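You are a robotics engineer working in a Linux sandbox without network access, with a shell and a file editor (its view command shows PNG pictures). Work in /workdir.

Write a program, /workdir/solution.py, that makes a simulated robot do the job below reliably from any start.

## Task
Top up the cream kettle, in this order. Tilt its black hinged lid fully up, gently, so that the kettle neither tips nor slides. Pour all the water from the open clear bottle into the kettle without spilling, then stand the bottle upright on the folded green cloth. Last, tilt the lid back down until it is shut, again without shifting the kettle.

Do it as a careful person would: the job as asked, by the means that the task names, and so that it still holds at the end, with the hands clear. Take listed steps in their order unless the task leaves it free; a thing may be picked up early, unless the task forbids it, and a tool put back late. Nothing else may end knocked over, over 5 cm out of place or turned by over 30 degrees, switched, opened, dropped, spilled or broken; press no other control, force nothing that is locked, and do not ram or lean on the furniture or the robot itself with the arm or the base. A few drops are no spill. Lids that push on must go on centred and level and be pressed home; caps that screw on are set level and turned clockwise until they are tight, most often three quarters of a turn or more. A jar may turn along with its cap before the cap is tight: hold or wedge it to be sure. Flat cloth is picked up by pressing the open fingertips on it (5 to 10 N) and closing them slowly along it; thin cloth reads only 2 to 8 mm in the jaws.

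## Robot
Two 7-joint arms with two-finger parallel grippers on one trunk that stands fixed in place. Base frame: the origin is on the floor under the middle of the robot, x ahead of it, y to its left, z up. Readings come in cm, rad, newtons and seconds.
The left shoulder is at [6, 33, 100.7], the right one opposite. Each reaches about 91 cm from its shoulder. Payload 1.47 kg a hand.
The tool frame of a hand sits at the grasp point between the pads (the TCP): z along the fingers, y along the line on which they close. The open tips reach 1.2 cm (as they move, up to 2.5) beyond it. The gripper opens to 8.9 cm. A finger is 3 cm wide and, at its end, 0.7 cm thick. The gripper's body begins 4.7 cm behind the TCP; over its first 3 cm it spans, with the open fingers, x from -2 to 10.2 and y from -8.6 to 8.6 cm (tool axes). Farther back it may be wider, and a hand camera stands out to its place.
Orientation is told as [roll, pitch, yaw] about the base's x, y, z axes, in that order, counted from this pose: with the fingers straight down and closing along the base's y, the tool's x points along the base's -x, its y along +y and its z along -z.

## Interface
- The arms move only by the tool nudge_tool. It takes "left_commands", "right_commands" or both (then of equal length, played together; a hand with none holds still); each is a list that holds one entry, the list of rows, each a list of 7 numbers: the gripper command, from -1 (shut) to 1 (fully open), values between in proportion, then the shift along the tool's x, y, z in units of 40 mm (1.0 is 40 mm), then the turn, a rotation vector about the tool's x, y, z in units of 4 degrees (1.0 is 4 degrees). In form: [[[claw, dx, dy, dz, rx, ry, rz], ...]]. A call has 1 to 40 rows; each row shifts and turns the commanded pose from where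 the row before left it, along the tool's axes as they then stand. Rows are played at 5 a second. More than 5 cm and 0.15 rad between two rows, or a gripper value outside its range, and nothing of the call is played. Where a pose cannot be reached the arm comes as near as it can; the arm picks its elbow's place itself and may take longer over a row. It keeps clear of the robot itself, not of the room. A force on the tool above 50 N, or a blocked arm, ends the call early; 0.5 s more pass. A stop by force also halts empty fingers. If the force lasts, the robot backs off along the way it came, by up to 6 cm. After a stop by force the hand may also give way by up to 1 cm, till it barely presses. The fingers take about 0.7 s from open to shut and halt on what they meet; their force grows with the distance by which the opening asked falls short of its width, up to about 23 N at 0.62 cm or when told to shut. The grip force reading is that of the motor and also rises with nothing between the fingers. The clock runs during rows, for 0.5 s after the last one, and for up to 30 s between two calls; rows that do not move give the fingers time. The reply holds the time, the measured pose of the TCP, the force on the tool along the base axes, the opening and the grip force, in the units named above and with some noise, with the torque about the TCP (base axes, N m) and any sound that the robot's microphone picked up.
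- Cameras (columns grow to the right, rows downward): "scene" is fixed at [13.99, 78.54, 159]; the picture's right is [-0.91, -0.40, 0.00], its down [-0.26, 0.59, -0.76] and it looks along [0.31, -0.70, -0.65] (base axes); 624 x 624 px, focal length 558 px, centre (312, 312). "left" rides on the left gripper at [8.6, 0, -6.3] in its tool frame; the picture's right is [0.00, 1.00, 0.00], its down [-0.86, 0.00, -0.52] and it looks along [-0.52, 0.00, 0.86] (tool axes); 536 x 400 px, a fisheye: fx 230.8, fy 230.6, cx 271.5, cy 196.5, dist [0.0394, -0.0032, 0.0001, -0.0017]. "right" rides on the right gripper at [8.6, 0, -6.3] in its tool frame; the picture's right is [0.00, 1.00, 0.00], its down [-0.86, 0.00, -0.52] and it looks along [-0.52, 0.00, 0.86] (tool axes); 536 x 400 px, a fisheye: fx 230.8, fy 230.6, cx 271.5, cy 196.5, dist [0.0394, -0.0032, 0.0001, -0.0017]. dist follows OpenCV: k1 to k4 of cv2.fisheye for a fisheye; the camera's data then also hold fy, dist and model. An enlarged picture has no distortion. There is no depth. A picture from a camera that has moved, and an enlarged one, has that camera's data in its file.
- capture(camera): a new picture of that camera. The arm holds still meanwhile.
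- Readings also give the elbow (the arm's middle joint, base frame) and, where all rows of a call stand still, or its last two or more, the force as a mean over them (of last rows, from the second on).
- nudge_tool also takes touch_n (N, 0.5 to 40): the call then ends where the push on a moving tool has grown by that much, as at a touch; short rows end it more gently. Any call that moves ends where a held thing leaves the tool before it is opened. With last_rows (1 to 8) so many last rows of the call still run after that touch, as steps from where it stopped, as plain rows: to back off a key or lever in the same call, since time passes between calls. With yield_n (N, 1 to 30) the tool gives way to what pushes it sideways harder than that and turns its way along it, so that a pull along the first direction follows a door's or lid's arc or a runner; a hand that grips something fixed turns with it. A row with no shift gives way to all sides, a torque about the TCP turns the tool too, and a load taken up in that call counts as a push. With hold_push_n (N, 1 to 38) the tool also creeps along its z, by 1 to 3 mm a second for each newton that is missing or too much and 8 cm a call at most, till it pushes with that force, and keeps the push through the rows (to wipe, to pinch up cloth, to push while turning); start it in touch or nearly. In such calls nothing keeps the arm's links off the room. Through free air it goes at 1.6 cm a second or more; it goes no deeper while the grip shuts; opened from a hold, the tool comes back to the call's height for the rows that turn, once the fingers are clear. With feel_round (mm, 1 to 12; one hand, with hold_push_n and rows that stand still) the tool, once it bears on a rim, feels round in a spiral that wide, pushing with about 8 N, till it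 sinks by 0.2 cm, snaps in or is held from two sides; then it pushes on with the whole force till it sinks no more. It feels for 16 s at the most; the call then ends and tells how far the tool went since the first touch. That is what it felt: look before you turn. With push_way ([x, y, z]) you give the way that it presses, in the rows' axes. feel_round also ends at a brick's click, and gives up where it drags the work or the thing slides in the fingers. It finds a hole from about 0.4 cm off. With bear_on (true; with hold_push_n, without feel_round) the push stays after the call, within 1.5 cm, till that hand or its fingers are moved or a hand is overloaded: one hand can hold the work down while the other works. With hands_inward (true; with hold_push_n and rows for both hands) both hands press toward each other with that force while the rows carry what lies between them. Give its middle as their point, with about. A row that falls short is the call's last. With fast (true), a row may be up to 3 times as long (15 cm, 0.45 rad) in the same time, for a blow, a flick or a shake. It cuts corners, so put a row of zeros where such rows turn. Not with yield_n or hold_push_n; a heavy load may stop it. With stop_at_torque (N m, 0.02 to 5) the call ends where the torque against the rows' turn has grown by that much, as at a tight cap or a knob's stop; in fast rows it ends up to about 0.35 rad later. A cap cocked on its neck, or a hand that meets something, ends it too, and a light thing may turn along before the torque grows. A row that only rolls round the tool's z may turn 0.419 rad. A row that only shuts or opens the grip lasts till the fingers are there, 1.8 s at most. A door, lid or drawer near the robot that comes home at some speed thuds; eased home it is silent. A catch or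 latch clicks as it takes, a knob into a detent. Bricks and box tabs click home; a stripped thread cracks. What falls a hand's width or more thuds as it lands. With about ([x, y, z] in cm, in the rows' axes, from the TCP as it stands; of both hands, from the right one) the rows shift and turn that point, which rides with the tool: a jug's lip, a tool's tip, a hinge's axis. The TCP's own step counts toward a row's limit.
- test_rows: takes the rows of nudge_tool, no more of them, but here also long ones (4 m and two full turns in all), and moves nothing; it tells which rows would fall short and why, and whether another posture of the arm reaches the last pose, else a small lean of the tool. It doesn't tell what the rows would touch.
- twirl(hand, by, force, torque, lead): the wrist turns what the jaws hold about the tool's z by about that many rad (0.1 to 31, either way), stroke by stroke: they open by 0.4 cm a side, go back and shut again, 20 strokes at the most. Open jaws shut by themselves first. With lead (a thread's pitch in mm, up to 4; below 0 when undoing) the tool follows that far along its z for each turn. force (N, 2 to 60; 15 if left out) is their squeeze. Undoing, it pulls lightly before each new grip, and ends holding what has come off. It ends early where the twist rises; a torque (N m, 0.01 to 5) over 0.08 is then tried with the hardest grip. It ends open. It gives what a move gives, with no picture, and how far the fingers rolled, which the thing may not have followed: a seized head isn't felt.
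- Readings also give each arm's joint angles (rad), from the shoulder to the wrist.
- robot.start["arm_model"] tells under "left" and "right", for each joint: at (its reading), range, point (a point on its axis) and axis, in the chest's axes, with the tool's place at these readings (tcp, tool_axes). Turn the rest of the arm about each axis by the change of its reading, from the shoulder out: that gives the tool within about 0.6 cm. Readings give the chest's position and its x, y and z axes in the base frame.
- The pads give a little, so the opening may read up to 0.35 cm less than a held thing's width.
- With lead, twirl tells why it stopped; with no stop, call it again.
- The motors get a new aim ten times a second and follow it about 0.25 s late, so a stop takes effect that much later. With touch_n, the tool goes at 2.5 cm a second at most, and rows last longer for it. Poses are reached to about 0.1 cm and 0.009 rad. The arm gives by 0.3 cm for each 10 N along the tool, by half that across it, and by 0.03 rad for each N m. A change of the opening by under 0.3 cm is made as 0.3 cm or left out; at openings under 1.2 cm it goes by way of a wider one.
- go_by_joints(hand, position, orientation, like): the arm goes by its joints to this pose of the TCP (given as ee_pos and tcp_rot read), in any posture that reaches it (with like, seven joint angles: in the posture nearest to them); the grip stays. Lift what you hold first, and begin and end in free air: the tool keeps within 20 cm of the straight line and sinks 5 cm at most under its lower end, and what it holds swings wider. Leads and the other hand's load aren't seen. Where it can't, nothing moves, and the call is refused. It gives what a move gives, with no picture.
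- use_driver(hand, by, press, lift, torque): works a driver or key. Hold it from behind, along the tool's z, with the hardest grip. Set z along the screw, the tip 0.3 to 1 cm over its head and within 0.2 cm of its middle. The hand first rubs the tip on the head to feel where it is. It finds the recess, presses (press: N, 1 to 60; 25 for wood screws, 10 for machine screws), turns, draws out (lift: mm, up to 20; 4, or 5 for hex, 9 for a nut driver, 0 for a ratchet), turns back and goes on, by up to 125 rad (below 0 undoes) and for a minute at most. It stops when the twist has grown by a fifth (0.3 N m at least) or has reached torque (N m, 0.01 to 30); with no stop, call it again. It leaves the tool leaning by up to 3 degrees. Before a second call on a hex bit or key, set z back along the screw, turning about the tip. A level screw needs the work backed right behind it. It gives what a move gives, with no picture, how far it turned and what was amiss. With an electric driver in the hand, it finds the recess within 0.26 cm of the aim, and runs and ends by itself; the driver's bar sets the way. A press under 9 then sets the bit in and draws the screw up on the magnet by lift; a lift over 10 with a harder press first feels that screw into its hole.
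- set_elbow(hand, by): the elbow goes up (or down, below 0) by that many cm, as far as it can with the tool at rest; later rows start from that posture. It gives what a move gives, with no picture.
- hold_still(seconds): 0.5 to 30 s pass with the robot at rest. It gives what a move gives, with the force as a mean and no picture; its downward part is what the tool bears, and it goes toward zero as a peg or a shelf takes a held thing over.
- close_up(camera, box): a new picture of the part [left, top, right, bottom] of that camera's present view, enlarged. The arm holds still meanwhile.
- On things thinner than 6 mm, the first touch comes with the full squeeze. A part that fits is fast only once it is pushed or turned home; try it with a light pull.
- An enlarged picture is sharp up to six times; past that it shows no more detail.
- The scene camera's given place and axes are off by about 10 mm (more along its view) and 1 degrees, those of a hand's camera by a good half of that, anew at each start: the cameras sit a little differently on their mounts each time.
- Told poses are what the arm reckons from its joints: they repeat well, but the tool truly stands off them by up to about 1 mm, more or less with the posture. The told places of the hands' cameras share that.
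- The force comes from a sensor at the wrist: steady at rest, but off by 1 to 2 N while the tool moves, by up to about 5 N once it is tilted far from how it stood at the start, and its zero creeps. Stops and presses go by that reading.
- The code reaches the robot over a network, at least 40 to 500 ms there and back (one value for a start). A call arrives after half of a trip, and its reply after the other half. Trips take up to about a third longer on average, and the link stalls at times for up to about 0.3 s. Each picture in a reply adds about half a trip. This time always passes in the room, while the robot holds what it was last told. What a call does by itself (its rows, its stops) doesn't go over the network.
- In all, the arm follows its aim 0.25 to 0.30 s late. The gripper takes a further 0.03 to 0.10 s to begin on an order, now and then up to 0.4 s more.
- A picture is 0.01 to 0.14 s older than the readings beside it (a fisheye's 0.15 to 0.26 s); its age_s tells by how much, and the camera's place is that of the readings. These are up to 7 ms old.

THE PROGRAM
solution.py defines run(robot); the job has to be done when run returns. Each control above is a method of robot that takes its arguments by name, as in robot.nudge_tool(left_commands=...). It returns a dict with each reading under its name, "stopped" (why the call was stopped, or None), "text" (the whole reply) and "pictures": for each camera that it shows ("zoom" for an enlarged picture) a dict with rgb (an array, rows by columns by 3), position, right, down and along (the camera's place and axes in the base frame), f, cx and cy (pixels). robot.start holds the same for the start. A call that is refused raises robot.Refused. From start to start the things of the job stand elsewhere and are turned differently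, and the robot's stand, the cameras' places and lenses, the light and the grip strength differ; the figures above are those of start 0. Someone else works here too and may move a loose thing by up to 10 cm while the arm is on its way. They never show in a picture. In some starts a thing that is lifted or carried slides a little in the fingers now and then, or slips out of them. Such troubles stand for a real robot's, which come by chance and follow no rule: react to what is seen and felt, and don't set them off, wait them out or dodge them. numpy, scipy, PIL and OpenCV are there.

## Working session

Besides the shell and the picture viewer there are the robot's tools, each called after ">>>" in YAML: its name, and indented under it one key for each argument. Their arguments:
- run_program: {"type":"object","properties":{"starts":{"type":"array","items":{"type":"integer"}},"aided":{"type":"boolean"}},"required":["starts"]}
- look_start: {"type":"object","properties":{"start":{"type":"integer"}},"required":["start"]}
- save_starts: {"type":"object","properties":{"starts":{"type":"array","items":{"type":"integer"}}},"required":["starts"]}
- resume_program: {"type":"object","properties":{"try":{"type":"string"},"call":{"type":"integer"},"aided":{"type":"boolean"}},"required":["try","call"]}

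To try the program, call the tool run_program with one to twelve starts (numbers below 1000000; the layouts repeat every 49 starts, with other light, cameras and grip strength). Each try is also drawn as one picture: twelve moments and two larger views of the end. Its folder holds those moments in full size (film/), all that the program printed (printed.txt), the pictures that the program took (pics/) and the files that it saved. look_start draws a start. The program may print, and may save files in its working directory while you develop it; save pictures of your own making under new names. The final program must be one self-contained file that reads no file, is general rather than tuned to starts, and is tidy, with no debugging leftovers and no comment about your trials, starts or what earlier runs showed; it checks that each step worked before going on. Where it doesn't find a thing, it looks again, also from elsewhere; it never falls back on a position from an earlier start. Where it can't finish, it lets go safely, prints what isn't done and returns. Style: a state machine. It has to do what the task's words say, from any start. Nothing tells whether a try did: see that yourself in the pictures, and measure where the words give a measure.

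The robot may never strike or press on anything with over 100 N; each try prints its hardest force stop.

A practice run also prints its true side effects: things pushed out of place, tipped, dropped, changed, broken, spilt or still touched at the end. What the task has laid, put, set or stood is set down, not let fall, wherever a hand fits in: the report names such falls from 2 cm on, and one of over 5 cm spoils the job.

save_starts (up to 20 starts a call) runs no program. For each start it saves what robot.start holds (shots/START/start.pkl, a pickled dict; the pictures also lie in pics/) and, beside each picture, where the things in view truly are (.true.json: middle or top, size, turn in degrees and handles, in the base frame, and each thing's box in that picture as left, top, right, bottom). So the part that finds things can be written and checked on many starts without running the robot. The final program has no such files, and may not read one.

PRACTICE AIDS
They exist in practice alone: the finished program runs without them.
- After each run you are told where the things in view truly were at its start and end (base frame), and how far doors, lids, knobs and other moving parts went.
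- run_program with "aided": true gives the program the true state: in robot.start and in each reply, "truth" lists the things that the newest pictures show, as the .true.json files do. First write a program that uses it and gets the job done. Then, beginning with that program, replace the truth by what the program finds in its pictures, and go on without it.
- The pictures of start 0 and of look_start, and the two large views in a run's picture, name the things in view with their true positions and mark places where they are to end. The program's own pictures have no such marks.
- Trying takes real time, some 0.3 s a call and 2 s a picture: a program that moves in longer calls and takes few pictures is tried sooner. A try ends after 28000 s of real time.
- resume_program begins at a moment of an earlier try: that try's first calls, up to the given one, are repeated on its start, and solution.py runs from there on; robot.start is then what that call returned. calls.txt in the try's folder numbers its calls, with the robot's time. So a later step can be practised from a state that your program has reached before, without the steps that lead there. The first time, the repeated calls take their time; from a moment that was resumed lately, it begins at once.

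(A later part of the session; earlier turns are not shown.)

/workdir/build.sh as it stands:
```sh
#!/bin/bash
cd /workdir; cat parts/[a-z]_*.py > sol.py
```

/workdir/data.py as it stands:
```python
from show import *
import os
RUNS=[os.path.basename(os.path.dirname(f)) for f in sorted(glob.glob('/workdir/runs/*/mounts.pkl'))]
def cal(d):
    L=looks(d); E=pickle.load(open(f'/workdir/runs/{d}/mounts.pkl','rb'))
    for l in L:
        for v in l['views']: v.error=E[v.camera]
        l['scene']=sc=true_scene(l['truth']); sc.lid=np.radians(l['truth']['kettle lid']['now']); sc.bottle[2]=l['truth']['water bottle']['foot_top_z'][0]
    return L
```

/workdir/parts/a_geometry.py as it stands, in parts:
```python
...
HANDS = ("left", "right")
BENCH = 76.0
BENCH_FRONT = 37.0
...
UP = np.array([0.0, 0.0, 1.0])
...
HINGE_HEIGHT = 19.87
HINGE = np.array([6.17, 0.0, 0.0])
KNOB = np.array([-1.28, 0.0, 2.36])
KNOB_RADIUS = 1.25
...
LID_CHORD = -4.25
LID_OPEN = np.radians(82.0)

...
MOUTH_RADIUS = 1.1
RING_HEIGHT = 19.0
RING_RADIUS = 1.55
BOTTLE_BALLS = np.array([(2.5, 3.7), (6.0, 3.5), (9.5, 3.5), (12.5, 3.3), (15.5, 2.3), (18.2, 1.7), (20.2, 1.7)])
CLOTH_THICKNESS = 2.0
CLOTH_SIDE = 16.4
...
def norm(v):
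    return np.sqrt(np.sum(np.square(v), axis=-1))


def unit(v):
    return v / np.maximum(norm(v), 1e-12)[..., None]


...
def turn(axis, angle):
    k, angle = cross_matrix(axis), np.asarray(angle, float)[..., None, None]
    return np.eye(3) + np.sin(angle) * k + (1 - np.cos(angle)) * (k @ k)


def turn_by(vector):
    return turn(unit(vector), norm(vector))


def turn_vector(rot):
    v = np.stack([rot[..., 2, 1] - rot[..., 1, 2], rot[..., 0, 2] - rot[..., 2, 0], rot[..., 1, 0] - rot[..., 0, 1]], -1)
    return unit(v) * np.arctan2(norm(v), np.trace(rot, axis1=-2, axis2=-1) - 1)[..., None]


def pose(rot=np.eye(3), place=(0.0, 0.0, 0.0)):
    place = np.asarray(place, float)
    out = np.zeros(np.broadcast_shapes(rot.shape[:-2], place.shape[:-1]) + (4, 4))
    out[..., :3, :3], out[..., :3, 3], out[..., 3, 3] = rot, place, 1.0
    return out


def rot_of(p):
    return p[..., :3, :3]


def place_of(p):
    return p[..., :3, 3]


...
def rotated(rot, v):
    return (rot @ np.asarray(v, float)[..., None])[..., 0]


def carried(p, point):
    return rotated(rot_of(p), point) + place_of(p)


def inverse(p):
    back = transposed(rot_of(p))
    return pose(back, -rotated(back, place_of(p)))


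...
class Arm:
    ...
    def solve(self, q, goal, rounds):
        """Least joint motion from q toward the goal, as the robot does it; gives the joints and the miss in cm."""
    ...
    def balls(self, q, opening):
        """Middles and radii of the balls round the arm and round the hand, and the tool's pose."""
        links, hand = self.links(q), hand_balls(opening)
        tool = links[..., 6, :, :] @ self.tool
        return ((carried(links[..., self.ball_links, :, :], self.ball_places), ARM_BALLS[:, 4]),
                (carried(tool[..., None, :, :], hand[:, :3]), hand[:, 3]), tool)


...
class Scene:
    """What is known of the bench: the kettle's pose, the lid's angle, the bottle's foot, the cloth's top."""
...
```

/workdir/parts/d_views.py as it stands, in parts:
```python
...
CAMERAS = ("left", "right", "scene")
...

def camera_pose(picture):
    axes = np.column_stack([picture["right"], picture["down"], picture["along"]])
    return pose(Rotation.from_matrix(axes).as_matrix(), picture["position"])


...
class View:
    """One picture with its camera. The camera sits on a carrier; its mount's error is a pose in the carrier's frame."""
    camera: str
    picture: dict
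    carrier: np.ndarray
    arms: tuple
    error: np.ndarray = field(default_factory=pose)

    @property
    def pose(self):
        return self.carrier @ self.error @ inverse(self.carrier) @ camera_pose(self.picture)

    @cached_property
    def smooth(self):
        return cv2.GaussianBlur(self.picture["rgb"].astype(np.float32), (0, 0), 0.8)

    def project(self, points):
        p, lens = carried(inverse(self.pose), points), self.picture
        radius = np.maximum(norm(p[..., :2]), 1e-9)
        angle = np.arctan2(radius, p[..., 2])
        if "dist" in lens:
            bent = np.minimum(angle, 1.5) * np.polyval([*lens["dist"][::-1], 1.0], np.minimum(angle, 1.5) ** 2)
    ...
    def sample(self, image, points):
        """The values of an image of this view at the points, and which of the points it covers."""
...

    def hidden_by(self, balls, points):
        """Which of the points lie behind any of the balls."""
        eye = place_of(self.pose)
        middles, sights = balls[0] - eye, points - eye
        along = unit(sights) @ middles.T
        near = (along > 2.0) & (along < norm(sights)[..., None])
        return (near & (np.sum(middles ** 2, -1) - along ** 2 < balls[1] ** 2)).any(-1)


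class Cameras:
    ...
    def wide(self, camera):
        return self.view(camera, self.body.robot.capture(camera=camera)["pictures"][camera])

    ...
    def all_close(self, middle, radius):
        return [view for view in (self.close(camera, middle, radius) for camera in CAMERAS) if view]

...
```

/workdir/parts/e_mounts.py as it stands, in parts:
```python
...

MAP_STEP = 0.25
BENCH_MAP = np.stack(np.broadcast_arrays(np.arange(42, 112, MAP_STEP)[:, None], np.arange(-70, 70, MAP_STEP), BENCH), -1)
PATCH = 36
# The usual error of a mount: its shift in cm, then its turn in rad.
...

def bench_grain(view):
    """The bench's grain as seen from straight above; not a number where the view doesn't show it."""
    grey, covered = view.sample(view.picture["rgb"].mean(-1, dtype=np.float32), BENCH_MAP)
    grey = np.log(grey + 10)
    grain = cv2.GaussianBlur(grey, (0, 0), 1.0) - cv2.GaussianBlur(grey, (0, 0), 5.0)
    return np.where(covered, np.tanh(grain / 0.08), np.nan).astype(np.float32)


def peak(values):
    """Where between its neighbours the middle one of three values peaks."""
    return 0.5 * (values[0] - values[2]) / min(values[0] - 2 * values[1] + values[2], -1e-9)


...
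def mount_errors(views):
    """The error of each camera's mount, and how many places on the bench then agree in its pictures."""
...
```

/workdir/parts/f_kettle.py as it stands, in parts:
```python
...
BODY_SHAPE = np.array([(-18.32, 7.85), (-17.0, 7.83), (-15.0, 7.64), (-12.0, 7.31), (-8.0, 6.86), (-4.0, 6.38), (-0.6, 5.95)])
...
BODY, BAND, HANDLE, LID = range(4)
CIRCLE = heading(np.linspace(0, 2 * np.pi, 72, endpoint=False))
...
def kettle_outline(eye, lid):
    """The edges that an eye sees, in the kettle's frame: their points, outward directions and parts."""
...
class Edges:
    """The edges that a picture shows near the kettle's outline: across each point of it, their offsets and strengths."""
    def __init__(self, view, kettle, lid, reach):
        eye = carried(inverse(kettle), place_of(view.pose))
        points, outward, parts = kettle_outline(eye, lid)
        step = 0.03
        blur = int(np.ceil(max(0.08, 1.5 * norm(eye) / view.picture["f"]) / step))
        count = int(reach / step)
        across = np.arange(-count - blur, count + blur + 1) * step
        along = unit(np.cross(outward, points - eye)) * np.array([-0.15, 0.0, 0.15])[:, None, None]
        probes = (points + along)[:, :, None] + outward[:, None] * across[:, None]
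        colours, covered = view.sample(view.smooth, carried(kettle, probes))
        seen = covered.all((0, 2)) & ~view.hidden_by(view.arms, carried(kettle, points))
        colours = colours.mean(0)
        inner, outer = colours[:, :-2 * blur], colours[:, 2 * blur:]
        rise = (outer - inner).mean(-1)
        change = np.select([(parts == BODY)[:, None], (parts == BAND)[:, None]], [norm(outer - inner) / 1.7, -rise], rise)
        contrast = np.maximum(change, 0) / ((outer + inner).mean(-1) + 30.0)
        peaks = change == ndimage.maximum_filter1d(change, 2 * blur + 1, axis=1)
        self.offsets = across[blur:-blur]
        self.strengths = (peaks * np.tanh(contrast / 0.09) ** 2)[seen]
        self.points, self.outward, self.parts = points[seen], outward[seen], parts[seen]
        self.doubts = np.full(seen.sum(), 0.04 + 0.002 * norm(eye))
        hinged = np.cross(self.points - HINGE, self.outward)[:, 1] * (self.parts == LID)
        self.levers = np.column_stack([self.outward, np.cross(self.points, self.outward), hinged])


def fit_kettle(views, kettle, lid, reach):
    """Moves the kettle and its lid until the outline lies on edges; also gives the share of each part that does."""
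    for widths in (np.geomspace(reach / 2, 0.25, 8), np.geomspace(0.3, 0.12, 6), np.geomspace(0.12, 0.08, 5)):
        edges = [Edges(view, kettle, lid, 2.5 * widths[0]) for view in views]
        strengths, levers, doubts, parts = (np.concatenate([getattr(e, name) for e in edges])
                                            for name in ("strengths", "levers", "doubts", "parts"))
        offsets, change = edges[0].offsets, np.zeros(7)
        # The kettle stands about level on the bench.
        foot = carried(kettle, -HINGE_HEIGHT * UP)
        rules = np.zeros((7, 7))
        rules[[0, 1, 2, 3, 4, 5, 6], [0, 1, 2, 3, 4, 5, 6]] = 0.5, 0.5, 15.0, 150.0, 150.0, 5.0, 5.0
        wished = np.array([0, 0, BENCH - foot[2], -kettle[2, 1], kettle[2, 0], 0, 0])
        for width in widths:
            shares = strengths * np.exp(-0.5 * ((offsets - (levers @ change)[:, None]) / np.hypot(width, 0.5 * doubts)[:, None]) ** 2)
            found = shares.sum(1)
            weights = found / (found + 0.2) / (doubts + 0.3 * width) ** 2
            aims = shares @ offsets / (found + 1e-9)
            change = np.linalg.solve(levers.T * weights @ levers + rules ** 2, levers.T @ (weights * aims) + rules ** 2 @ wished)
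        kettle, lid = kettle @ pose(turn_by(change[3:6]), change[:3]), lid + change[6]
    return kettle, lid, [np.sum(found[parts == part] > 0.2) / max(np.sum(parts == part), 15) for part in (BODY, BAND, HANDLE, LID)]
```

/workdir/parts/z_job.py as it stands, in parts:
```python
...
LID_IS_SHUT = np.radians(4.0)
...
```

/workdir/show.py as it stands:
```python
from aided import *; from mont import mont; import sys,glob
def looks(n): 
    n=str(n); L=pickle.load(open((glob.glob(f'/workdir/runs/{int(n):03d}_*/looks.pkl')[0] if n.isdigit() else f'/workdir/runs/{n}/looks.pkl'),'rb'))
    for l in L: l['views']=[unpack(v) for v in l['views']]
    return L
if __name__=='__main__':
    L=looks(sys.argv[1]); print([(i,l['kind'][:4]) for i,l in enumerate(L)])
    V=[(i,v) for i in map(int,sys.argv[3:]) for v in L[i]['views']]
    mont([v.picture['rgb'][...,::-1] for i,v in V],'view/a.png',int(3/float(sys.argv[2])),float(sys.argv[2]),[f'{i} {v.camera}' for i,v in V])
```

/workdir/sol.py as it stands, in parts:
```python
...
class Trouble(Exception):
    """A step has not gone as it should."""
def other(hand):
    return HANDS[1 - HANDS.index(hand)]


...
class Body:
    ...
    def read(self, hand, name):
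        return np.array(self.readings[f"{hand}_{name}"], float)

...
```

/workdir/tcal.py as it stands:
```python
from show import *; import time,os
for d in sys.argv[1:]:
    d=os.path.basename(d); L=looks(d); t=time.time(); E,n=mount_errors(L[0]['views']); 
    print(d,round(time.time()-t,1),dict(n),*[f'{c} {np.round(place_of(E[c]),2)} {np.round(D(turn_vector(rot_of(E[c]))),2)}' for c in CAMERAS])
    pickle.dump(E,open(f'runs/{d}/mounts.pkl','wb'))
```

View /workdir/view/a.png

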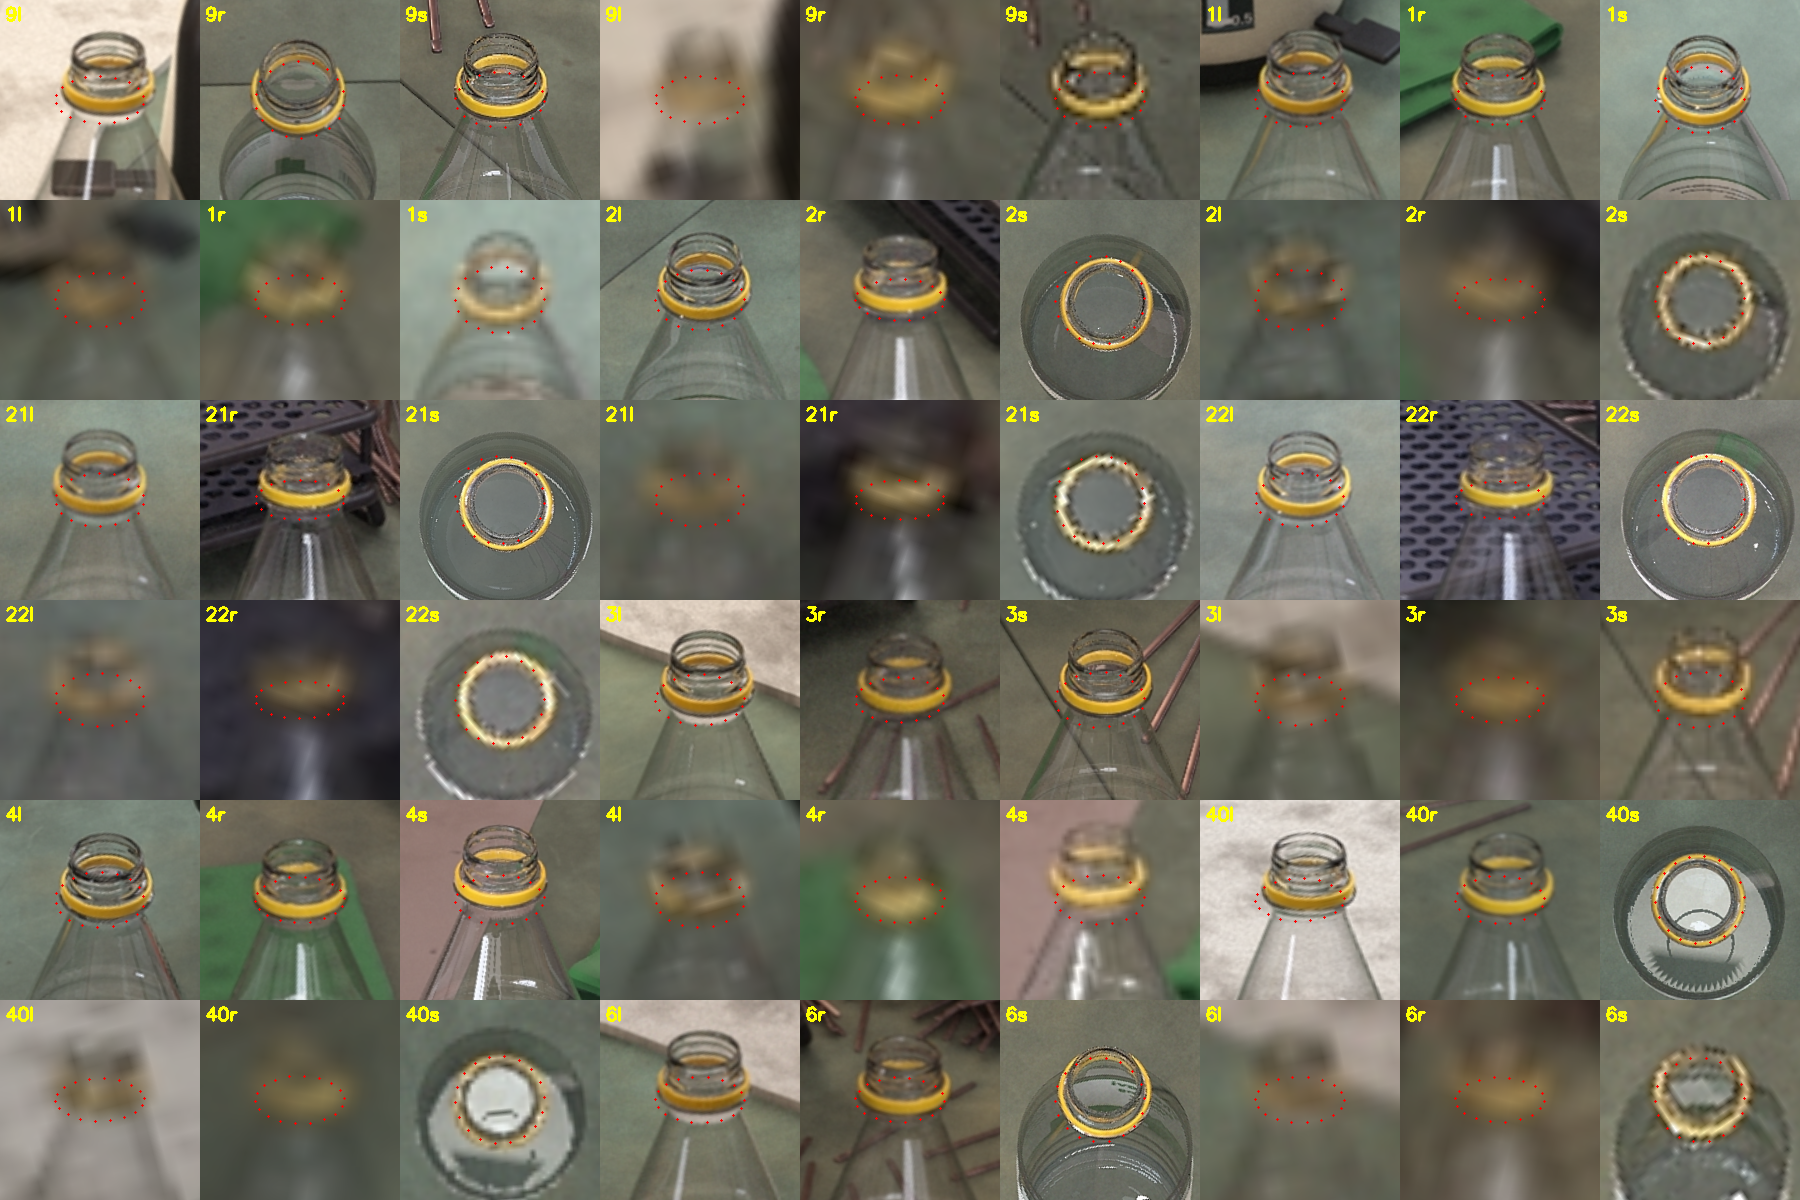

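```bash
cd /workdir; python - <<'E'
p='/workdir/parts/a_geometry.py'; s=open(p).read()
s=s.replace("RING_HEIGHT = 19.0","RING_HEIGHT = 19.45").replace("RING_RADIUS = 1.55","RING_RADIUS = 1.5")
open(p,'w').write(s)
p='/workdir/parts/e_mounts.py'; s=open(p).read()
a=s.index('def bench_grain'); b=s.index('def peak')
s=s[:a]+'''def bench_grain(view):
    """The bench's grain as seen from straight above; not a number off the picture and on white things lying there."""
    colours, covered = view.sample(view.picture["rgb"].astype(np.float32), BENCH_MAP)
    light = np.log(colours.mean(-1) + 10)
    fine, coarse = (cv2.GaussianBlur(light, (0, 0), width) for width in (1.0, 5.0))
    green = cv2.GaussianBlur(np.log((colours[..., 1] + 5) / (colours[..., 0] + 5)), (0, 0), 5.0)
    if covered.any():
        covered &= (coarse < np.median(coarse[covered]) + 0.33) | (green > np.median(green[covered]) - 0.02)
    return np.where(covered, np.tanh((fine - coarse) / 0.08), np.nan).astype(np.float32)


'''+s[b:]
s=s.replace('''MAP_STEP = 0.25
BENCH_MAP = np.stack(np.broadcast_arrays(np.arange(42, 112, MAP_STEP)[:, None], np.arange(-70, 70, MAP_STEP), BENCH), -1)
''','''MAP_STEP = 0.25
BENCH_MAP = level_grid(42.0, 112.0, MAP_STEP, BENCH)
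''')
open(p,'w').write(s)
p='/workdir/parts/d_views.py'; s=open(p).read()
s=s.replace('''def camera_pose(''','''def level_grid(near, far, step, height):
    """Points at one height over the whole width of the bench."""
    return np.stack(np.broadcast_arrays(np.arange(near, far, step)[:, None], np.arange(-70.0, 70.0, step), height), -1)


def best_places(scores, grid, count, apart):
    """The grid's points with the highest scores, no two of them near each other."""
    places, scores = [], scores.copy()
    for _ in range(count):
        places.append(grid[np.unravel_index(scores.argmax(), scores.shape)])
        scores[norm(grid - places[-1]) < apart] = -np.inf
    return places


def camera_pose(''')
s=s.replace('''    def hidden_by(self, balls, points):
        """Which of the points lie behind any of the balls."""
        eye = place_of(self.pose)
        middles, sights = balls[0] - eye, points - eye
        along = unit(sights) @ middles.T
        near = (along > 2.0) & (along < norm(sights)[..., None])
        return (near & (np.sum(middles ** 2, -1) - along ** 2 < balls[1] ** 2)).any(-1)
''','''    def hidden(self, points):
        """Which of the points lie behind the robot's arms."""
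        middles, sights = self.arms[0] - self.eye, points - self.eye
        along = unit(sights) @ middles.T
        near = (along > 2.0) & (along < norm(sights)[..., None])
        return (near & (np.sum(middles ** 2, -1) - along ** 2 < self.arms[1] ** 2)).any(-1)
''')
s=s.replace('''    @cached_property
    def smooth''','''    @property
    def eye(self):
        return place_of(self.pose)

    @cached_property
    def smooth''')
open(p,'w').write(s)
p='/workdir/parts/f_kettle.py'; s=open(p).read()
s=s.replace("view.hidden_by(view.arms, carried(kettle, points))","view.hidden(carried(kettle, points))").replace("place_of(view.pose)","view.eye")
s=s.replace('''        self.doubts = np.full(seen.sum(), 0.04 + 0.002 * norm(eye))
''','''        self.doubt = 0.08 + 0.001 * norm(eye)
''')
a=s.index('def fit_kettle')
s=s[:a]+'''def fit_kettle(views, kettle, lid, reach, shut=False):
    """Moves the kettle and its lid until the outline lies on edges; also gives the share of each part that does.

    Each view may see all of it shifted a little, as far as its camera's place is in doubt."""
    count, drifts = len(views), np.zeros(3 * len(views))
    for widths in (np.geomspace(reach / 2, 0.25, 8), np.geomspace(0.3, 0.12, 6), np.geomspace(0.12, 0.08, 5)):
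        edges = [Edges(view, kettle, lid, 2.5 * widths[0] + 0.4) for view in views]
        strengths, parts = (np.concatenate([getattr(e, name) for e in edges]) for name in ("strengths", "parts"))
        levers = np.vstack([np.hstack([e.levers, np.kron(np.eye(count)[i], e.outward)]) for i, e in enumerate(edges)])
        # The kettle stands about level, on the bench or with its edge on something thin.
        foot = BENCH + 6.0 * norm(kettle[2, :2]) - carried(kettle, -HINGE_HEIGHT * UP)[2]
        wished = np.concatenate([[0, 0, foot, -kettle[2, 1], kettle[2, 0], 0, 0], np.zeros(3 * count)])
        doubts = np.concatenate([[2, 2, 0.08, 0.007, 0.007, 0.2, 1e-4 if shut else 0.2], np.repeat([e.doubt for e in edges], 3)])
        offsets, change = edges[0].offsets, np.append(np.zeros(7), drifts)
        for width in widths:
            shares = strengths * np.exp(-0.5 * ((offsets - (levers @ change)[:, None]) / width) ** 2)
            found = shares.sum(1)
            weights, aims = found / (found + 0.2) / (0.1 + 2 * width) ** 2, shares @ offsets / (found + 1e-9)
            change = np.linalg.solve(levers.T * weights @ levers + np.diag(doubts ** -2.0),
                                     levers.T @ (weights * aims) + wished / doubts ** 2)
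        kettle, lid, drifts = kettle @ pose(turn_by(change[3:6]), change[:3]), lid + change[6], change[7:]
    agreement = [np.sum(found[parts == part] > 0.2) / max(np.sum(parts == part), 15) for part in (BODY, BAND, HANDLE, LID)]
    return kettle, lid, np.array(agreement)


def kettle_places(views):
    """The places at which the views most agree on a light body under a dark top."""
    grid = level_grid(BENCH_FRONT, 96.0, 1.0, BENCH + HINGE_HEIGHT)
    wall = (CIRCLE[::6, None] * BODY_SHAPE[2:6, 1:] + BODY_SHAPE[2:6, :1] * UP).reshape(-1, 3)
    top = np.vstack([4.5 * CIRCLE[::9], 2.0 * CIRCLE[::18]])
    scores = np.zeros(grid.shape[:2])
    for view in views:
        light, sights = np.log(view.smooth[..., 0] + 10), unit(view.eye - grid)
        (body, covered), (dark, _) = (view.sample(light, grid.reshape(-1, 1, 3) + part) for part in (wall, top))
        facing = np.maximum(sights.reshape(-1, 3) @ unit(wall * [1, 1, 0] + 0.8 * UP).T - 0.3, 1e-6)
        mean = np.average(body, 1, facing)
        spread = np.sqrt(np.average((body - mean[:, None]) ** 2, 1, facing))
        score = np.tanh(mean - dark.mean(1) - 1.5 * spread - dark.std(1)).reshape(scores.shape)
        scores += np.where(covered.all(1).reshape(scores.shape) & ~view.hidden(grid - 5 * UP), np.maximum(score, -0.3), 0.0)
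    return best_places(scores, grid, 3, 6.0)


def darkness(views, kettle, lid, part):
    """How well a dark part stands out where this pose puts its outline."""
    total = 0.0
    for view in views:
        points, outward, parts = kettle_outline(carried(inverse(kettle), view.eye), lid)
        if np.any(parts == part):
            probes = (points + outward * np.array([-0.8, -0.4, 0.7])[:, None, None])[:, parts == part]
            colours, covered = view.sample(view.smooth, carried(kettle, probes))
            light, seen = np.log(colours.mean(-1) + 10), covered.all(0) & ~view.hidden(carried(kettle, probes[1]))
            total += np.sum(seen * (np.tanh((light[2] - light[:2].max(0)) / 0.3) - 0.3))
    return total


def search_kettle(views, place):
    """The kettle's pose, its lid's angle and their agreement with the views, from a rough place."""
    turned = [pose(turn(UP, yaw), place) for yaw in np.radians(np.arange(0, 360, 6))]
    scores = np.array([[darkness(views, kettle, 0.0, HANDLE), darkness(views, kettle, LID_OPEN, LID)] for kettle in turned])
    fits = []
    for kettle in (turned[i] for i in {scores[:, 0].argmax(), scores.sum(1).argmax()}):
        lid = max(np.linspace(0, LID_OPEN, 9), key=lambda angle: darkness(views, kettle, angle, LID))
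        fits.append(fit_kettle(views, *fit_kettle(views, kettle, lid, 2.0)[:2], 0.8))
    return max(fits, key=lambda fit: fit[2].sum())
'''
open(p,'w').write(s)
E
cat > parts/g_things.py <<'E'


# ------------------------------------------------------------------------------------------------
# Finding the bottle by the yellow ring on its neck, and the cloth by its green
# ------------------------------------------------------------------------------------------------

def yellowness(view):
    red, green, blue = np.moveaxis(view.smooth, -1, 0)
    return (np.minimum(red, 1.3 * green) - blue - np.maximum(green - red, 0)) / (red + blue + 30)


def greenness(view):
    red, green, blue = np.moveaxis(view.smooth, -1, 0)
    return (green - np.maximum(red, blue)) / (green + 15)


def ring_places(views, heights):
    """The places at which the views most agree on a small yellow spot."""
    grid = np.concatenate([level_grid(BENCH_FRONT, 96.0, 0.5, height) for height in heights])
    scores = np.zeros(grid.shape[:2])
    for view in views:
        yellow, covered = view.sample(yellowness(view), grid)
        spot = cv2.GaussianBlur(yellow, (0, 0), 2.0) - cv2.GaussianBlur(yellow, (0, 0), 6.0)
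        scores += covered * np.tanh(spot / 0.03)
    return best_places(scores, grid, 5, 3.0)


def sight_ring(view, neck, reach):
    """The direction in which the view shows the ring within reach of the pose neck; None if it shows none."""
    ahead = unit(place_of(neck) - view.eye)
    across = unit(np.cross(ahead, [0.3, 0.5, 0.8]))
    axes, step = np.array([across, np.cross(ahead, across)]), 0.07
    offsets = np.arange(-reach - 3, reach + 3, step)
    plane = place_of(neck) + np.stack(np.meshgrid(offsets, offsets), -1) @ axes
    yellow, covered = view.sample(yellowness(view), plane)
    template = np.zeros((71, 71), np.float32)
    circle = rotated(rot_of(neck), CIRCLE * RING_RADIUS)
    for point in circle:
        column, row = np.round(axes @ point / step).astype(int) + 35
        template[row, column] += 1.0 if point @ ahead < 0.3 else 0.5
    template = cv2.GaussianBlur(template, (0, 0), 0.17 / step)
    yellow = (np.maximum(yellow - np.median(yellow), 0) * covered).astype(np.float32)
    likeness = cv2.matchTemplate(yellow, template, cv2.TM_CCOEFF_NORMED)
    strength = cv2.matchTemplate(yellow, template / template.sum(), cv2.TM_CCORR)
    row, column = np.unravel_index(np.argmax(likeness * np.minimum(strength, 0.1)), likeness.shape)
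    RING_LOG.append((likeness[row, column], strength[row, column]))
    if likeness[row, column] < 0.6 or strength[row, column] < 0.07:
        return None
    return unit(plane[row + 35, column + 35] - view.eye)

RING_LOG = []

def fit_ring(views, neck, reach, doubts):
    """The ring's middle, and how many views show it there; doubts tell how far off it may be along the axes of neck."""
    sightings = [(view.eye, sight_ring(view, neck, reach)) for view in views]
    sightings = [(eye, np.eye(3) - np.outer(sight, sight)) for eye, sight in sightings if sight is not None]
    belief = rot_of(neck) @ np.diag(np.power(doubts, -2.0)) @ rot_of(neck).T
    for count in range(len(sightings), 0, -1):
        fits = []
        for group in combinations(sightings, count):
            middle = np.linalg.solve(belief + sum(aside / 0.15 ** 2 for _, aside in group),
                                     belief @ place_of(neck) + sum(aside @ eye / 0.15 ** 2 for eye, aside in group))
            if max(norm(aside @ (middle - eye)) for eye, aside in group) < 0.55:
                fits.append(middle)
        if fits:
            return min(fits, key=lambda middle: norm(middle - place_of(neck))), count
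    return place_of(neck), 0


def find_cloth(views):
    """The middle of the cloth's top, and the share of the cloth that was seen."""
    step = 0.5
    grid = level_grid(BENCH_FRONT - 10, 100.0, step, BENCH + CLOTH_THICKNESS)
    votes = []
    for view in views:
        green, covered = view.sample(greenness(view), grid)
        votes.append(np.tanh((green - 0.22) / 0.06) * (covered & ~view.hidden(grid)))
    green = np.clip(2 * np.maximum(votes, 0).sum(0) + np.minimum(votes, 0).sum(0), -1, 1).astype(np.float32)
    around, scores = np.stack(np.meshgrid(*[np.arange(-30, 31) * step] * 2, [0.0]), -1)[:, :, 0], []
    for yaw in np.radians(np.arange(0, 90, 9)):
        beyond = np.abs(around @ turn(UP, yaw)).max(-1) - CLOTH_SIDE / 2
        scores.append(cv2.filter2D(green, -1, ((beyond < 0) - 0.6 * ((beyond > 0) & (beyond < 2.5))).astype(np.float32)))
    scores = np.max(scores, 0)
    middle = best_places(scores, grid, 1, 0.0)[0]
    return middle, np.mean(green[norm(grid - middle) < CLOTH_SIDE / 2] > 0.3)


class Eyes:
    """Looks for the things of the job; raises Trouble where one is not to be seen."""

    def __init__(self, cameras):
        self.cameras = cameras

    def calibrate(self, views):
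        self.cameras.errors, agreeing = mount_errors(views)
        if min(agreeing[hand] for hand in HANDS) < 60:
            raise Trouble("the cameras' pictures of the bench do not agree")

    def everything(self, bottle):
        views = [self.cameras.wide(camera) for camera in CAMERAS]
        kettle, lid = self.seek_kettle(views)
        return Scene(kettle, lid, self.seek_bottle(views) if bottle else None, self.seek_cloth(views))

    def kettle_views(self, place):
        return self.cameras.all_close(place - 4.0 * UP, 18.0)

    def seek_kettle(self, views):
        for place in kettle_places(views):
            close = self.kettle_views(place)
            kettle, lid, agreement = search_kettle(close, place)
            if agreement.mean() > 0.6 and agreement[[HANDLE, LID]].min() > 0.45:
                return fit_kettle(close, kettle, 0.0, 0.6, shut=True)[:2] if lid < LID_IS_SHUT else (kettle, lid)
        raise Trouble("the kettle is not to be seen")

    def seek_bottle(self, views):
        for place in ring_places(views, BENCH + RING_HEIGHT + np.array([0.0, CLOTH_THICKNESS])):
            ring, count = fit_ring(self.cameras.all_close(place, 8.0), pose(place=place), 3.0, (5.0, 5.0, 5.0))
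            if count >= 2 and -0.7 < ring[2] - RING_HEIGHT - BENCH < CLOTH_THICKNESS + 0.8:
                return ring - RING_HEIGHT * UP
        raise Trouble("no standing bottle is to be seen")

    def seek_cloth(self, views):
        middle, share = find_cloth(views)
        if share < 0.5:
            raise Trouble("the cloth is not to be seen")
        return middle

    def kettle(self, scene):
        views = self.kettle_views(place_of(scene.kettle))
        kettle, lid, agreement = fit_kettle(views, scene.kettle, scene.lid, 1.2, shut=scene.lid < LID_IS_SHUT)
        if agreement.mean() < 0.5 or agreement[LID] < 0.4:
            raise Trouble("the kettle or its lid is no longer as it was")
        return replace(scene, kettle=kettle, lid=lid)

    def bottle(self, scene):
        neck = pose(place=scene.bottle + RING_HEIGHT * UP)
        views = self.cameras.all_close(place_of(neck), 8.0)
        ring, count = fit_ring(views, neck, 3.0, (1.0, 1.0, 0.1))
        if count == 0 and sum(not view.hidden(place_of(neck)) for view in views) > 0:
            raise Trouble("the bottle is no longer where it was")
        return replace(scene, bottle=ring - RING_HEIGHT * UP)

    def cloth(self, scene):
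        return replace(scene, cloth=self.seek_cloth([self.cameras.wide(camera) for camera in CAMERAS]))

    def grip(self, tool, grip):
        """The tool's pose in the frame of the bottle that it holds, which may have slid and turned between the pads."""
        neck = tool @ inverse(grip) @ pose(place=RING_HEIGHT * UP)
        ring, count = fit_ring(self.cameras.all_close(place_of(neck), 8.0), neck, 3.5, (0.7, 0.1, 1.0))
        seen = carried(inverse(neck), ring) + (RING_HEIGHT - grip[2, 3]) * UP
        pivot = pose(turn([0.0, 1.0, 0.0], np.arctan2(seen[0], seen[2])), grip[2, 3] * UP)
        return inverse(pivot @ pose(place=(np.hypot(seen[0], seen[2]) - RING_HEIGHT) * UP)) @ grip if count else grip
E
sed -i '/^LID_IS_UP = /d;/^LID_IS_SHUT = /d' parts/z_job.py
sed -i 's/^LID_OPEN = np.radians(82.0)/&\nLID_IS_UP = np.radians(78.0)\nLID_IS_SHUT = np.radians(5.0)/' parts/a_geometry.py
./build.sh; export OMP_NUM_THREADS=1; python tcal.py runs/022_start9 runs/024_start{21,22,3} >/dev/null & python tcal.py runs/024_start{4,40,6,1,2} > /dev/null; wait; python tk2.py
```

```text
near shut 18 
 mean [-0.08  0.   -0.05 -0.03 -0.   -0.02 -0.01 -0.39] [0.8  0.96 0.91 0.83] 
 std  [0.09 0.11 0.09 0.09 0.12 0.03 0.26 0.77] [0.49 0.88 0.86 0.69] 
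 max  [0.29 0.21 0.24 0.22 0.25 0.08 0.51 2.31]
near open 20 
 mean [-0.06 -0.01 -0.04 -0.05 -0.01 -0.04 -0.02 -0.  ] [0.74 0.96 0.85 0.8 ] 
 std  [0.15 0.1  0.04 0.17 0.07 0.03 0.25 0.64] [0.44 0.81 0.33 0.65] 
 max  [0.39 0.2  0.14 0.44 0.16 0.11 0.56 1.86]
far shut 26 
 mean [-0.16  0.02 -0.1  -0.1   0.   -0.03 -0.05 -0.65] [0.83 0.97 0.91 0.84] 
 std  [0.14 0.14 0.1  0.12 0.13 0.03 0.27 0.95] [0.56 0.88 0.7  0.72] 
 max  [0.39 0.36 0.31 0.32 0.28 0.08 0.52 2.66]
far open 52 
 mean [-0.07 -0.01 -0.07 -0.07 -0.02 -0.07 -0.06  0.  ] [0.8  0.97 0.88 0.81] 
 std  [0.15 0.14 0.04 0.15 0.12 0.03 0.26 0.51] [0.39 0.69 0.2  0.67] 
 max  [0.46 0.31 0.16 0.46 0.28 0.13 0.62 2.13]
```

```bash
cd /workdir; sed -i 's/HINGE = np.array(\[6.17/HINGE = np.array([6.22/; s/KNOB = np.array(\[-1.28/KNOB = np.array([-1.22/' parts/a_geometry.py; ./build.sh; cat > tv.py <<'E'
from data import *
import time,sol
np.set_printoptions(suppress=True,precision=2,linewidth=170)
for d in RUNS[int(sys.argv[1])::2]:
    L=cal(d)
    for i,l in enumerate(L):
        if l['kind']!='wide': continue
        sc=l['scene']; t=time.time(); P=kettle_places(l['views']); t1=time.time()
        K,lid,q=search_kettle(L[i+1]['views'],P[0]); t2=time.time(); dK=inverse(sc.kettle)@K
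        R=ring_places(l['views'],BENCH+RING_HEIGHT+np.array([0,2.])); t3=time.time(); c,share=find_cloth(l['views']); t4=time.time()
        print(d[9:],i,'K',np.round(norm(P[0]-place_of(sc.kettle)),1),np.round(norm(place_of(dK)),2),np.round(D(turn_vector(rot_of(dK)))[2],1),np.round(D(lid-sc.lid),1),q,'R',np.round([norm(r-sc.bottle-RING_HEIGHT*UP) for r in R],0),'C',(c-sc.cloth)[:2],round(share,2),'t',np.round(np.diff([t,t1,t2,t3,t4]),1))
E
export OMP_NUM_THREADS=1; python tv.py 0 > o0.txt 2>&1 & python tv.py 1 > o1.txt 2>&1; wait; cat o0.txt o1.txt
```

```text
9 1 K 0.7 0.29 -0.3 -0.5 [0.89 0.98 0.89 0.8 ] R [ 0. 12. 11. 15. 30.] C [-0.3 -0.5] 0.96 t [0.4 2.2 0.  0.1]
9 5 K 0.5 0.32 -0.5 -0.9 [0.92 1.   0.93 0.69] R [ 0. 12. 11. 14. 16.] C [-0.3 -0.5] 0.95 t [0.3 2.2 0.  0.1]
9 15 K 0.5 0.32 -0.4 -1.4 [0.93 1.   0.91 0.66] R [ 0. 21. 25. 29. 15.] C [-0.3 -0.5] 0.82 t [0.3 2.6 0.  0.1]
9 19 K 0.5 0.35 -0.5 -0.5 [0.91 1.   0.92 0.8 ] R [ 0. 21. 24. 29. 15.] C [-0.3 -0.5] 0.82 t [0.3 2.2 0.  0.1]
2 1 K 1.1 0.18 0.1 -0.5 [0.87 0.97 0.95 0.81] R [ 1. 32. 33. 38. 40.] C [-0.3 -0.2] 0.96 t [0.3 2.2 0.  0.1]
2 7 K 0.1 0.14 0.2 -0.4 [0.93 0.96 0.95 0.72] R [ 1. 32. 38. 33. 39.] C [-0.3 -0.2] 0.96 t [0.3 2.  0.  0.1]
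2 26 K 0.1 0.13 0.2 -0.4 [0.93 0.96 0.94 0.7 ] R [ 1. 33. 38. 33. 36.] C [-0.3 -0.2] 0.96 t [0.3 2.1 0.  0.1]
2 38 K 0.1 0.11 0.2 -0.4 [0.93 0.96 0.94 0.7 ] R [ 0.  6.  3. 65.  7.] C [-0.3 -0.2] 0.79 t [0.3 2.1 0.  0.1]
2 44 K 0.9 0.16 0.0 -0.5 [0.87 0.96 0.95 0.8 ] R [ 0.  6.  7. 65.  3.] C [-0.3 -0.2] 0.8 t [0.3 2.1 0.  0.1]
22 1 K 0.6 0.07 0.3 -0.0 [0.8  0.98 0.96 0.94] R [ 1.  2. 24. 21. 26.] C [ 0.  -0.2] 0.96 t [0.3 2.1 0.  0.1]
22 7 K 0.7 0.14 -0.1 -0.5 [0.75 0.98 0.96 0.71] R [ 1.  2. 24. 26. 20.] C [ 0.  -0.2] 0.96 t [0.3 2.1 0.  0.1]
22 26 K 0.7 0.14 -0.1 -0.6 [0.74 0.98 0.95 0.71] R [ 0.  7. 37.  4. 20.] C [0.  0.3] 0.79 t [0.3 2.  0.  0.1]
22 32 K 0.7 0.11 0.1 0.0 [0.82 0.98 0.96 0.91] R [ 0.  7. 38.  4. 20.] C [ 0.  -0.2] 0.8 t [0.3 2.4 0.1 0.1]
4 1 K 0.4 0.12 -0.2 0.1 [0.99 0.99 0.96 0.88] R [ 0. 39. 15. 18. 10.] C [-0.4 -1.2] 0.92 t [0.3 2.4 0.  0.1]
4 7 K 0.4 0.15 0.2 -0.4 [0.99 0.99 0.96 0.86] R [ 0. 15. 13. 10. 13.] C [-0.4 -1.2] 0.92 t [0.3 2.1 0.  0.1]
4 26 K 1.1 0.13 0.2 -0.5 [0.99 0.99 0.95 0.87] R [ 0. 27. 25. 39. 18.] C [-0.4 -1.7] 0.83 t [0.3 2.2 0.1 0.1]
4 32 K 0.5 0.15 -0.2 0.2 [0.99 0.99 0.96 0.88] R [ 0. 66. 25. 19. 27.] C [-0.4 -1.7] 0.83 t [0.3 2.1 0.  0.1]
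6 1 K 0.9 0.16 0.0 -2.1 [0.76 1.   0.91 0.87] R [ 0. 23. 20. 38. 22.] C [ 0.2 -0.4] 0.98 t [0.3 2.4 0.  0.1]
6 7 K 0.6 0.14 -0.1 -0.2 [0.81 1.   0.9  0.85] R [ 1. 22. 20. 22. 38.] C [ 0.2 -0.4] 0.98 t [0.3 2.  0.  0.1]
6 26 K 0.6 0.12 -0.1 -0.1 [0.82 1.   0.9  0.83] R [ 0. 13. 32. 96. 17.] C [ 0.2 -0.4] 0.81 t [0.3 2.1 0.  0.1]
6 32 K 1.0 0.21 0.3 -2.1 [0.78 1.   0.91 0.9 ] R [ 1. 13. 32. 17. 31.] C [ 0.2 -0.4] 0.83 t [0.3 2.2 0.  0.1]
1 1 K 0.8 0.09 0.2 0.1 [0.72 0.89 0.87 0.81] R [ 1. 46. 64. 44. 10.] C [-0.7  0.6] 0.97 t [0.3 2.1 0.  0.2]
1 7 K 0.8 0.13 0.1 -0.1 [0.77 0.91 0.87 0.92] R [ 1. 64. 46. 44.  2.] C [-0.2  0.6] 0.98 t [0.3 2.8 0.  0.1]
1 26 K 0.8 0.13 0.1 -0.1 [0.77 0.97 0.86 0.9 ] R [ 0.  6. 47. 75. 90.] C [-0.7  0.1] 0.83 t [0.3 2.2 0.  0.1]
1 32 K 0.8 0.14 0.3 0.2 [0.76 0.97 0.87 0.78] R [ 1.  6. 75. 90. 46.] C [-0.7  0.1] 0.82 t [0.3 2.3 0.  0.1]
21 1 K 1.2 0.31 0.2 0.4 [0.68 0.98 0.93 0.83] R [19.  1. 21. 28. 18.] C [ 0.1 -0.2] 0.97 t [0.3 2.2 0.  0.1]
21 7 K 0.5 0.35 0.1 0.2 [0.56 0.98 0.94 0.74] R [19.  1. 21. 18. 28.] C [ 0.1 -0.2] 0.96 t [0.3 2.1 0.  0.1]
21 26 K 0.5 0.35 0.1 0.1 [0.55 0.87 0.95 0.76] R [19.  1. 21. 18. 28.] C [ 0.1 -0.2] 0.96 t [0.3 2.1 0.  0.1]
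21 38 K 0.5 0.34 0.1 0.1 [0.57 0.93 0.95 0.74] R [ 0. 36. 39.  7. 31.] C [ 0.1 -0.2] 0.74 t [0.3 2.1 0.  0.1]
21 44 K 0.5 0.27 0.0 0.4 [0.66 0.98 0.94 0.84] R [ 0. 36. 39.  7. 30.] C [ 0.1 -0.2] 0.74 t [0.3 2.2 0.1 0.1]
3 1 K 0.3 0.25 -0.1 -1.0 [0.99 1.   0.92 0.83] R [ 0. 27. 26.  4. 35.] C [-0.5 -0.8] 0.95 t [0.3 2.1 0.  0.1]
3 7 K 0.3 0.25 -0.7 -0.1 [0.98 1.   0.84 0.92] R [ 0. 27. 26.  4. 11.] C [-0.5 -0.8] 0.94 t [0.2 2.1 0.  0.1]
3 26 K 0.3 0.25 -0.6 -0.1 [0.98 1.   0.87 0.92] R [ 0. 26.  5. 29. 68.] C [-0.5 -1.3] 0.75 t [0.3 2.1 0.  0.1]
3 32 K 0.2 0.23 -0.3 -0.9 [1.   1.   0.92 0.79] R [ 0. 25.  5. 28. 19.] C [-0.5 -0.8] 0.75 t [0.3 2.2 0.  0.1]
40 1 K 0.5 0.17 -0.4 -2.1 [0.96 1.   0.94 0.72] R [ 0. 19. 24. 34. 27.] C [-0.3 -0.2] 0.98 t [0.3 2.4 0.1 0.1]
40 7 K 0.5 0.29 -0.1 -0.5 [0.93 1.   0.92 0.83] R [ 0. 19. 33. 24. 34.] C [-0.3 -0.2] 0.98 t [0.4 2.1 0.  0.1]
40 26 K 0.5 0.28 -0.1 -0.6 [0.96 1.   0.93 0.79] R [ 1.  4. 20. 56. 51.] C [-0.3 -0.2] 0.84 t [0.3 2.1 0.  0.1]
40 29 K 0.5 0.28 -0.1 -0.6 [0.96 1.   0.93 0.82] R [ 1.  4. 20. 56. 51.] C [-0.3 -0.2] 0.84 t [0.3 2.2 0.  0.1]
40 35 K 0.4 0.26 -0.4 -2.1 [0.94 1.   0.93 0.72] R [ 1.  5. 20. 51.  3.] C [-0.3 -0.2] 0.85 t [0.3 2.4 0.  0.1]
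```

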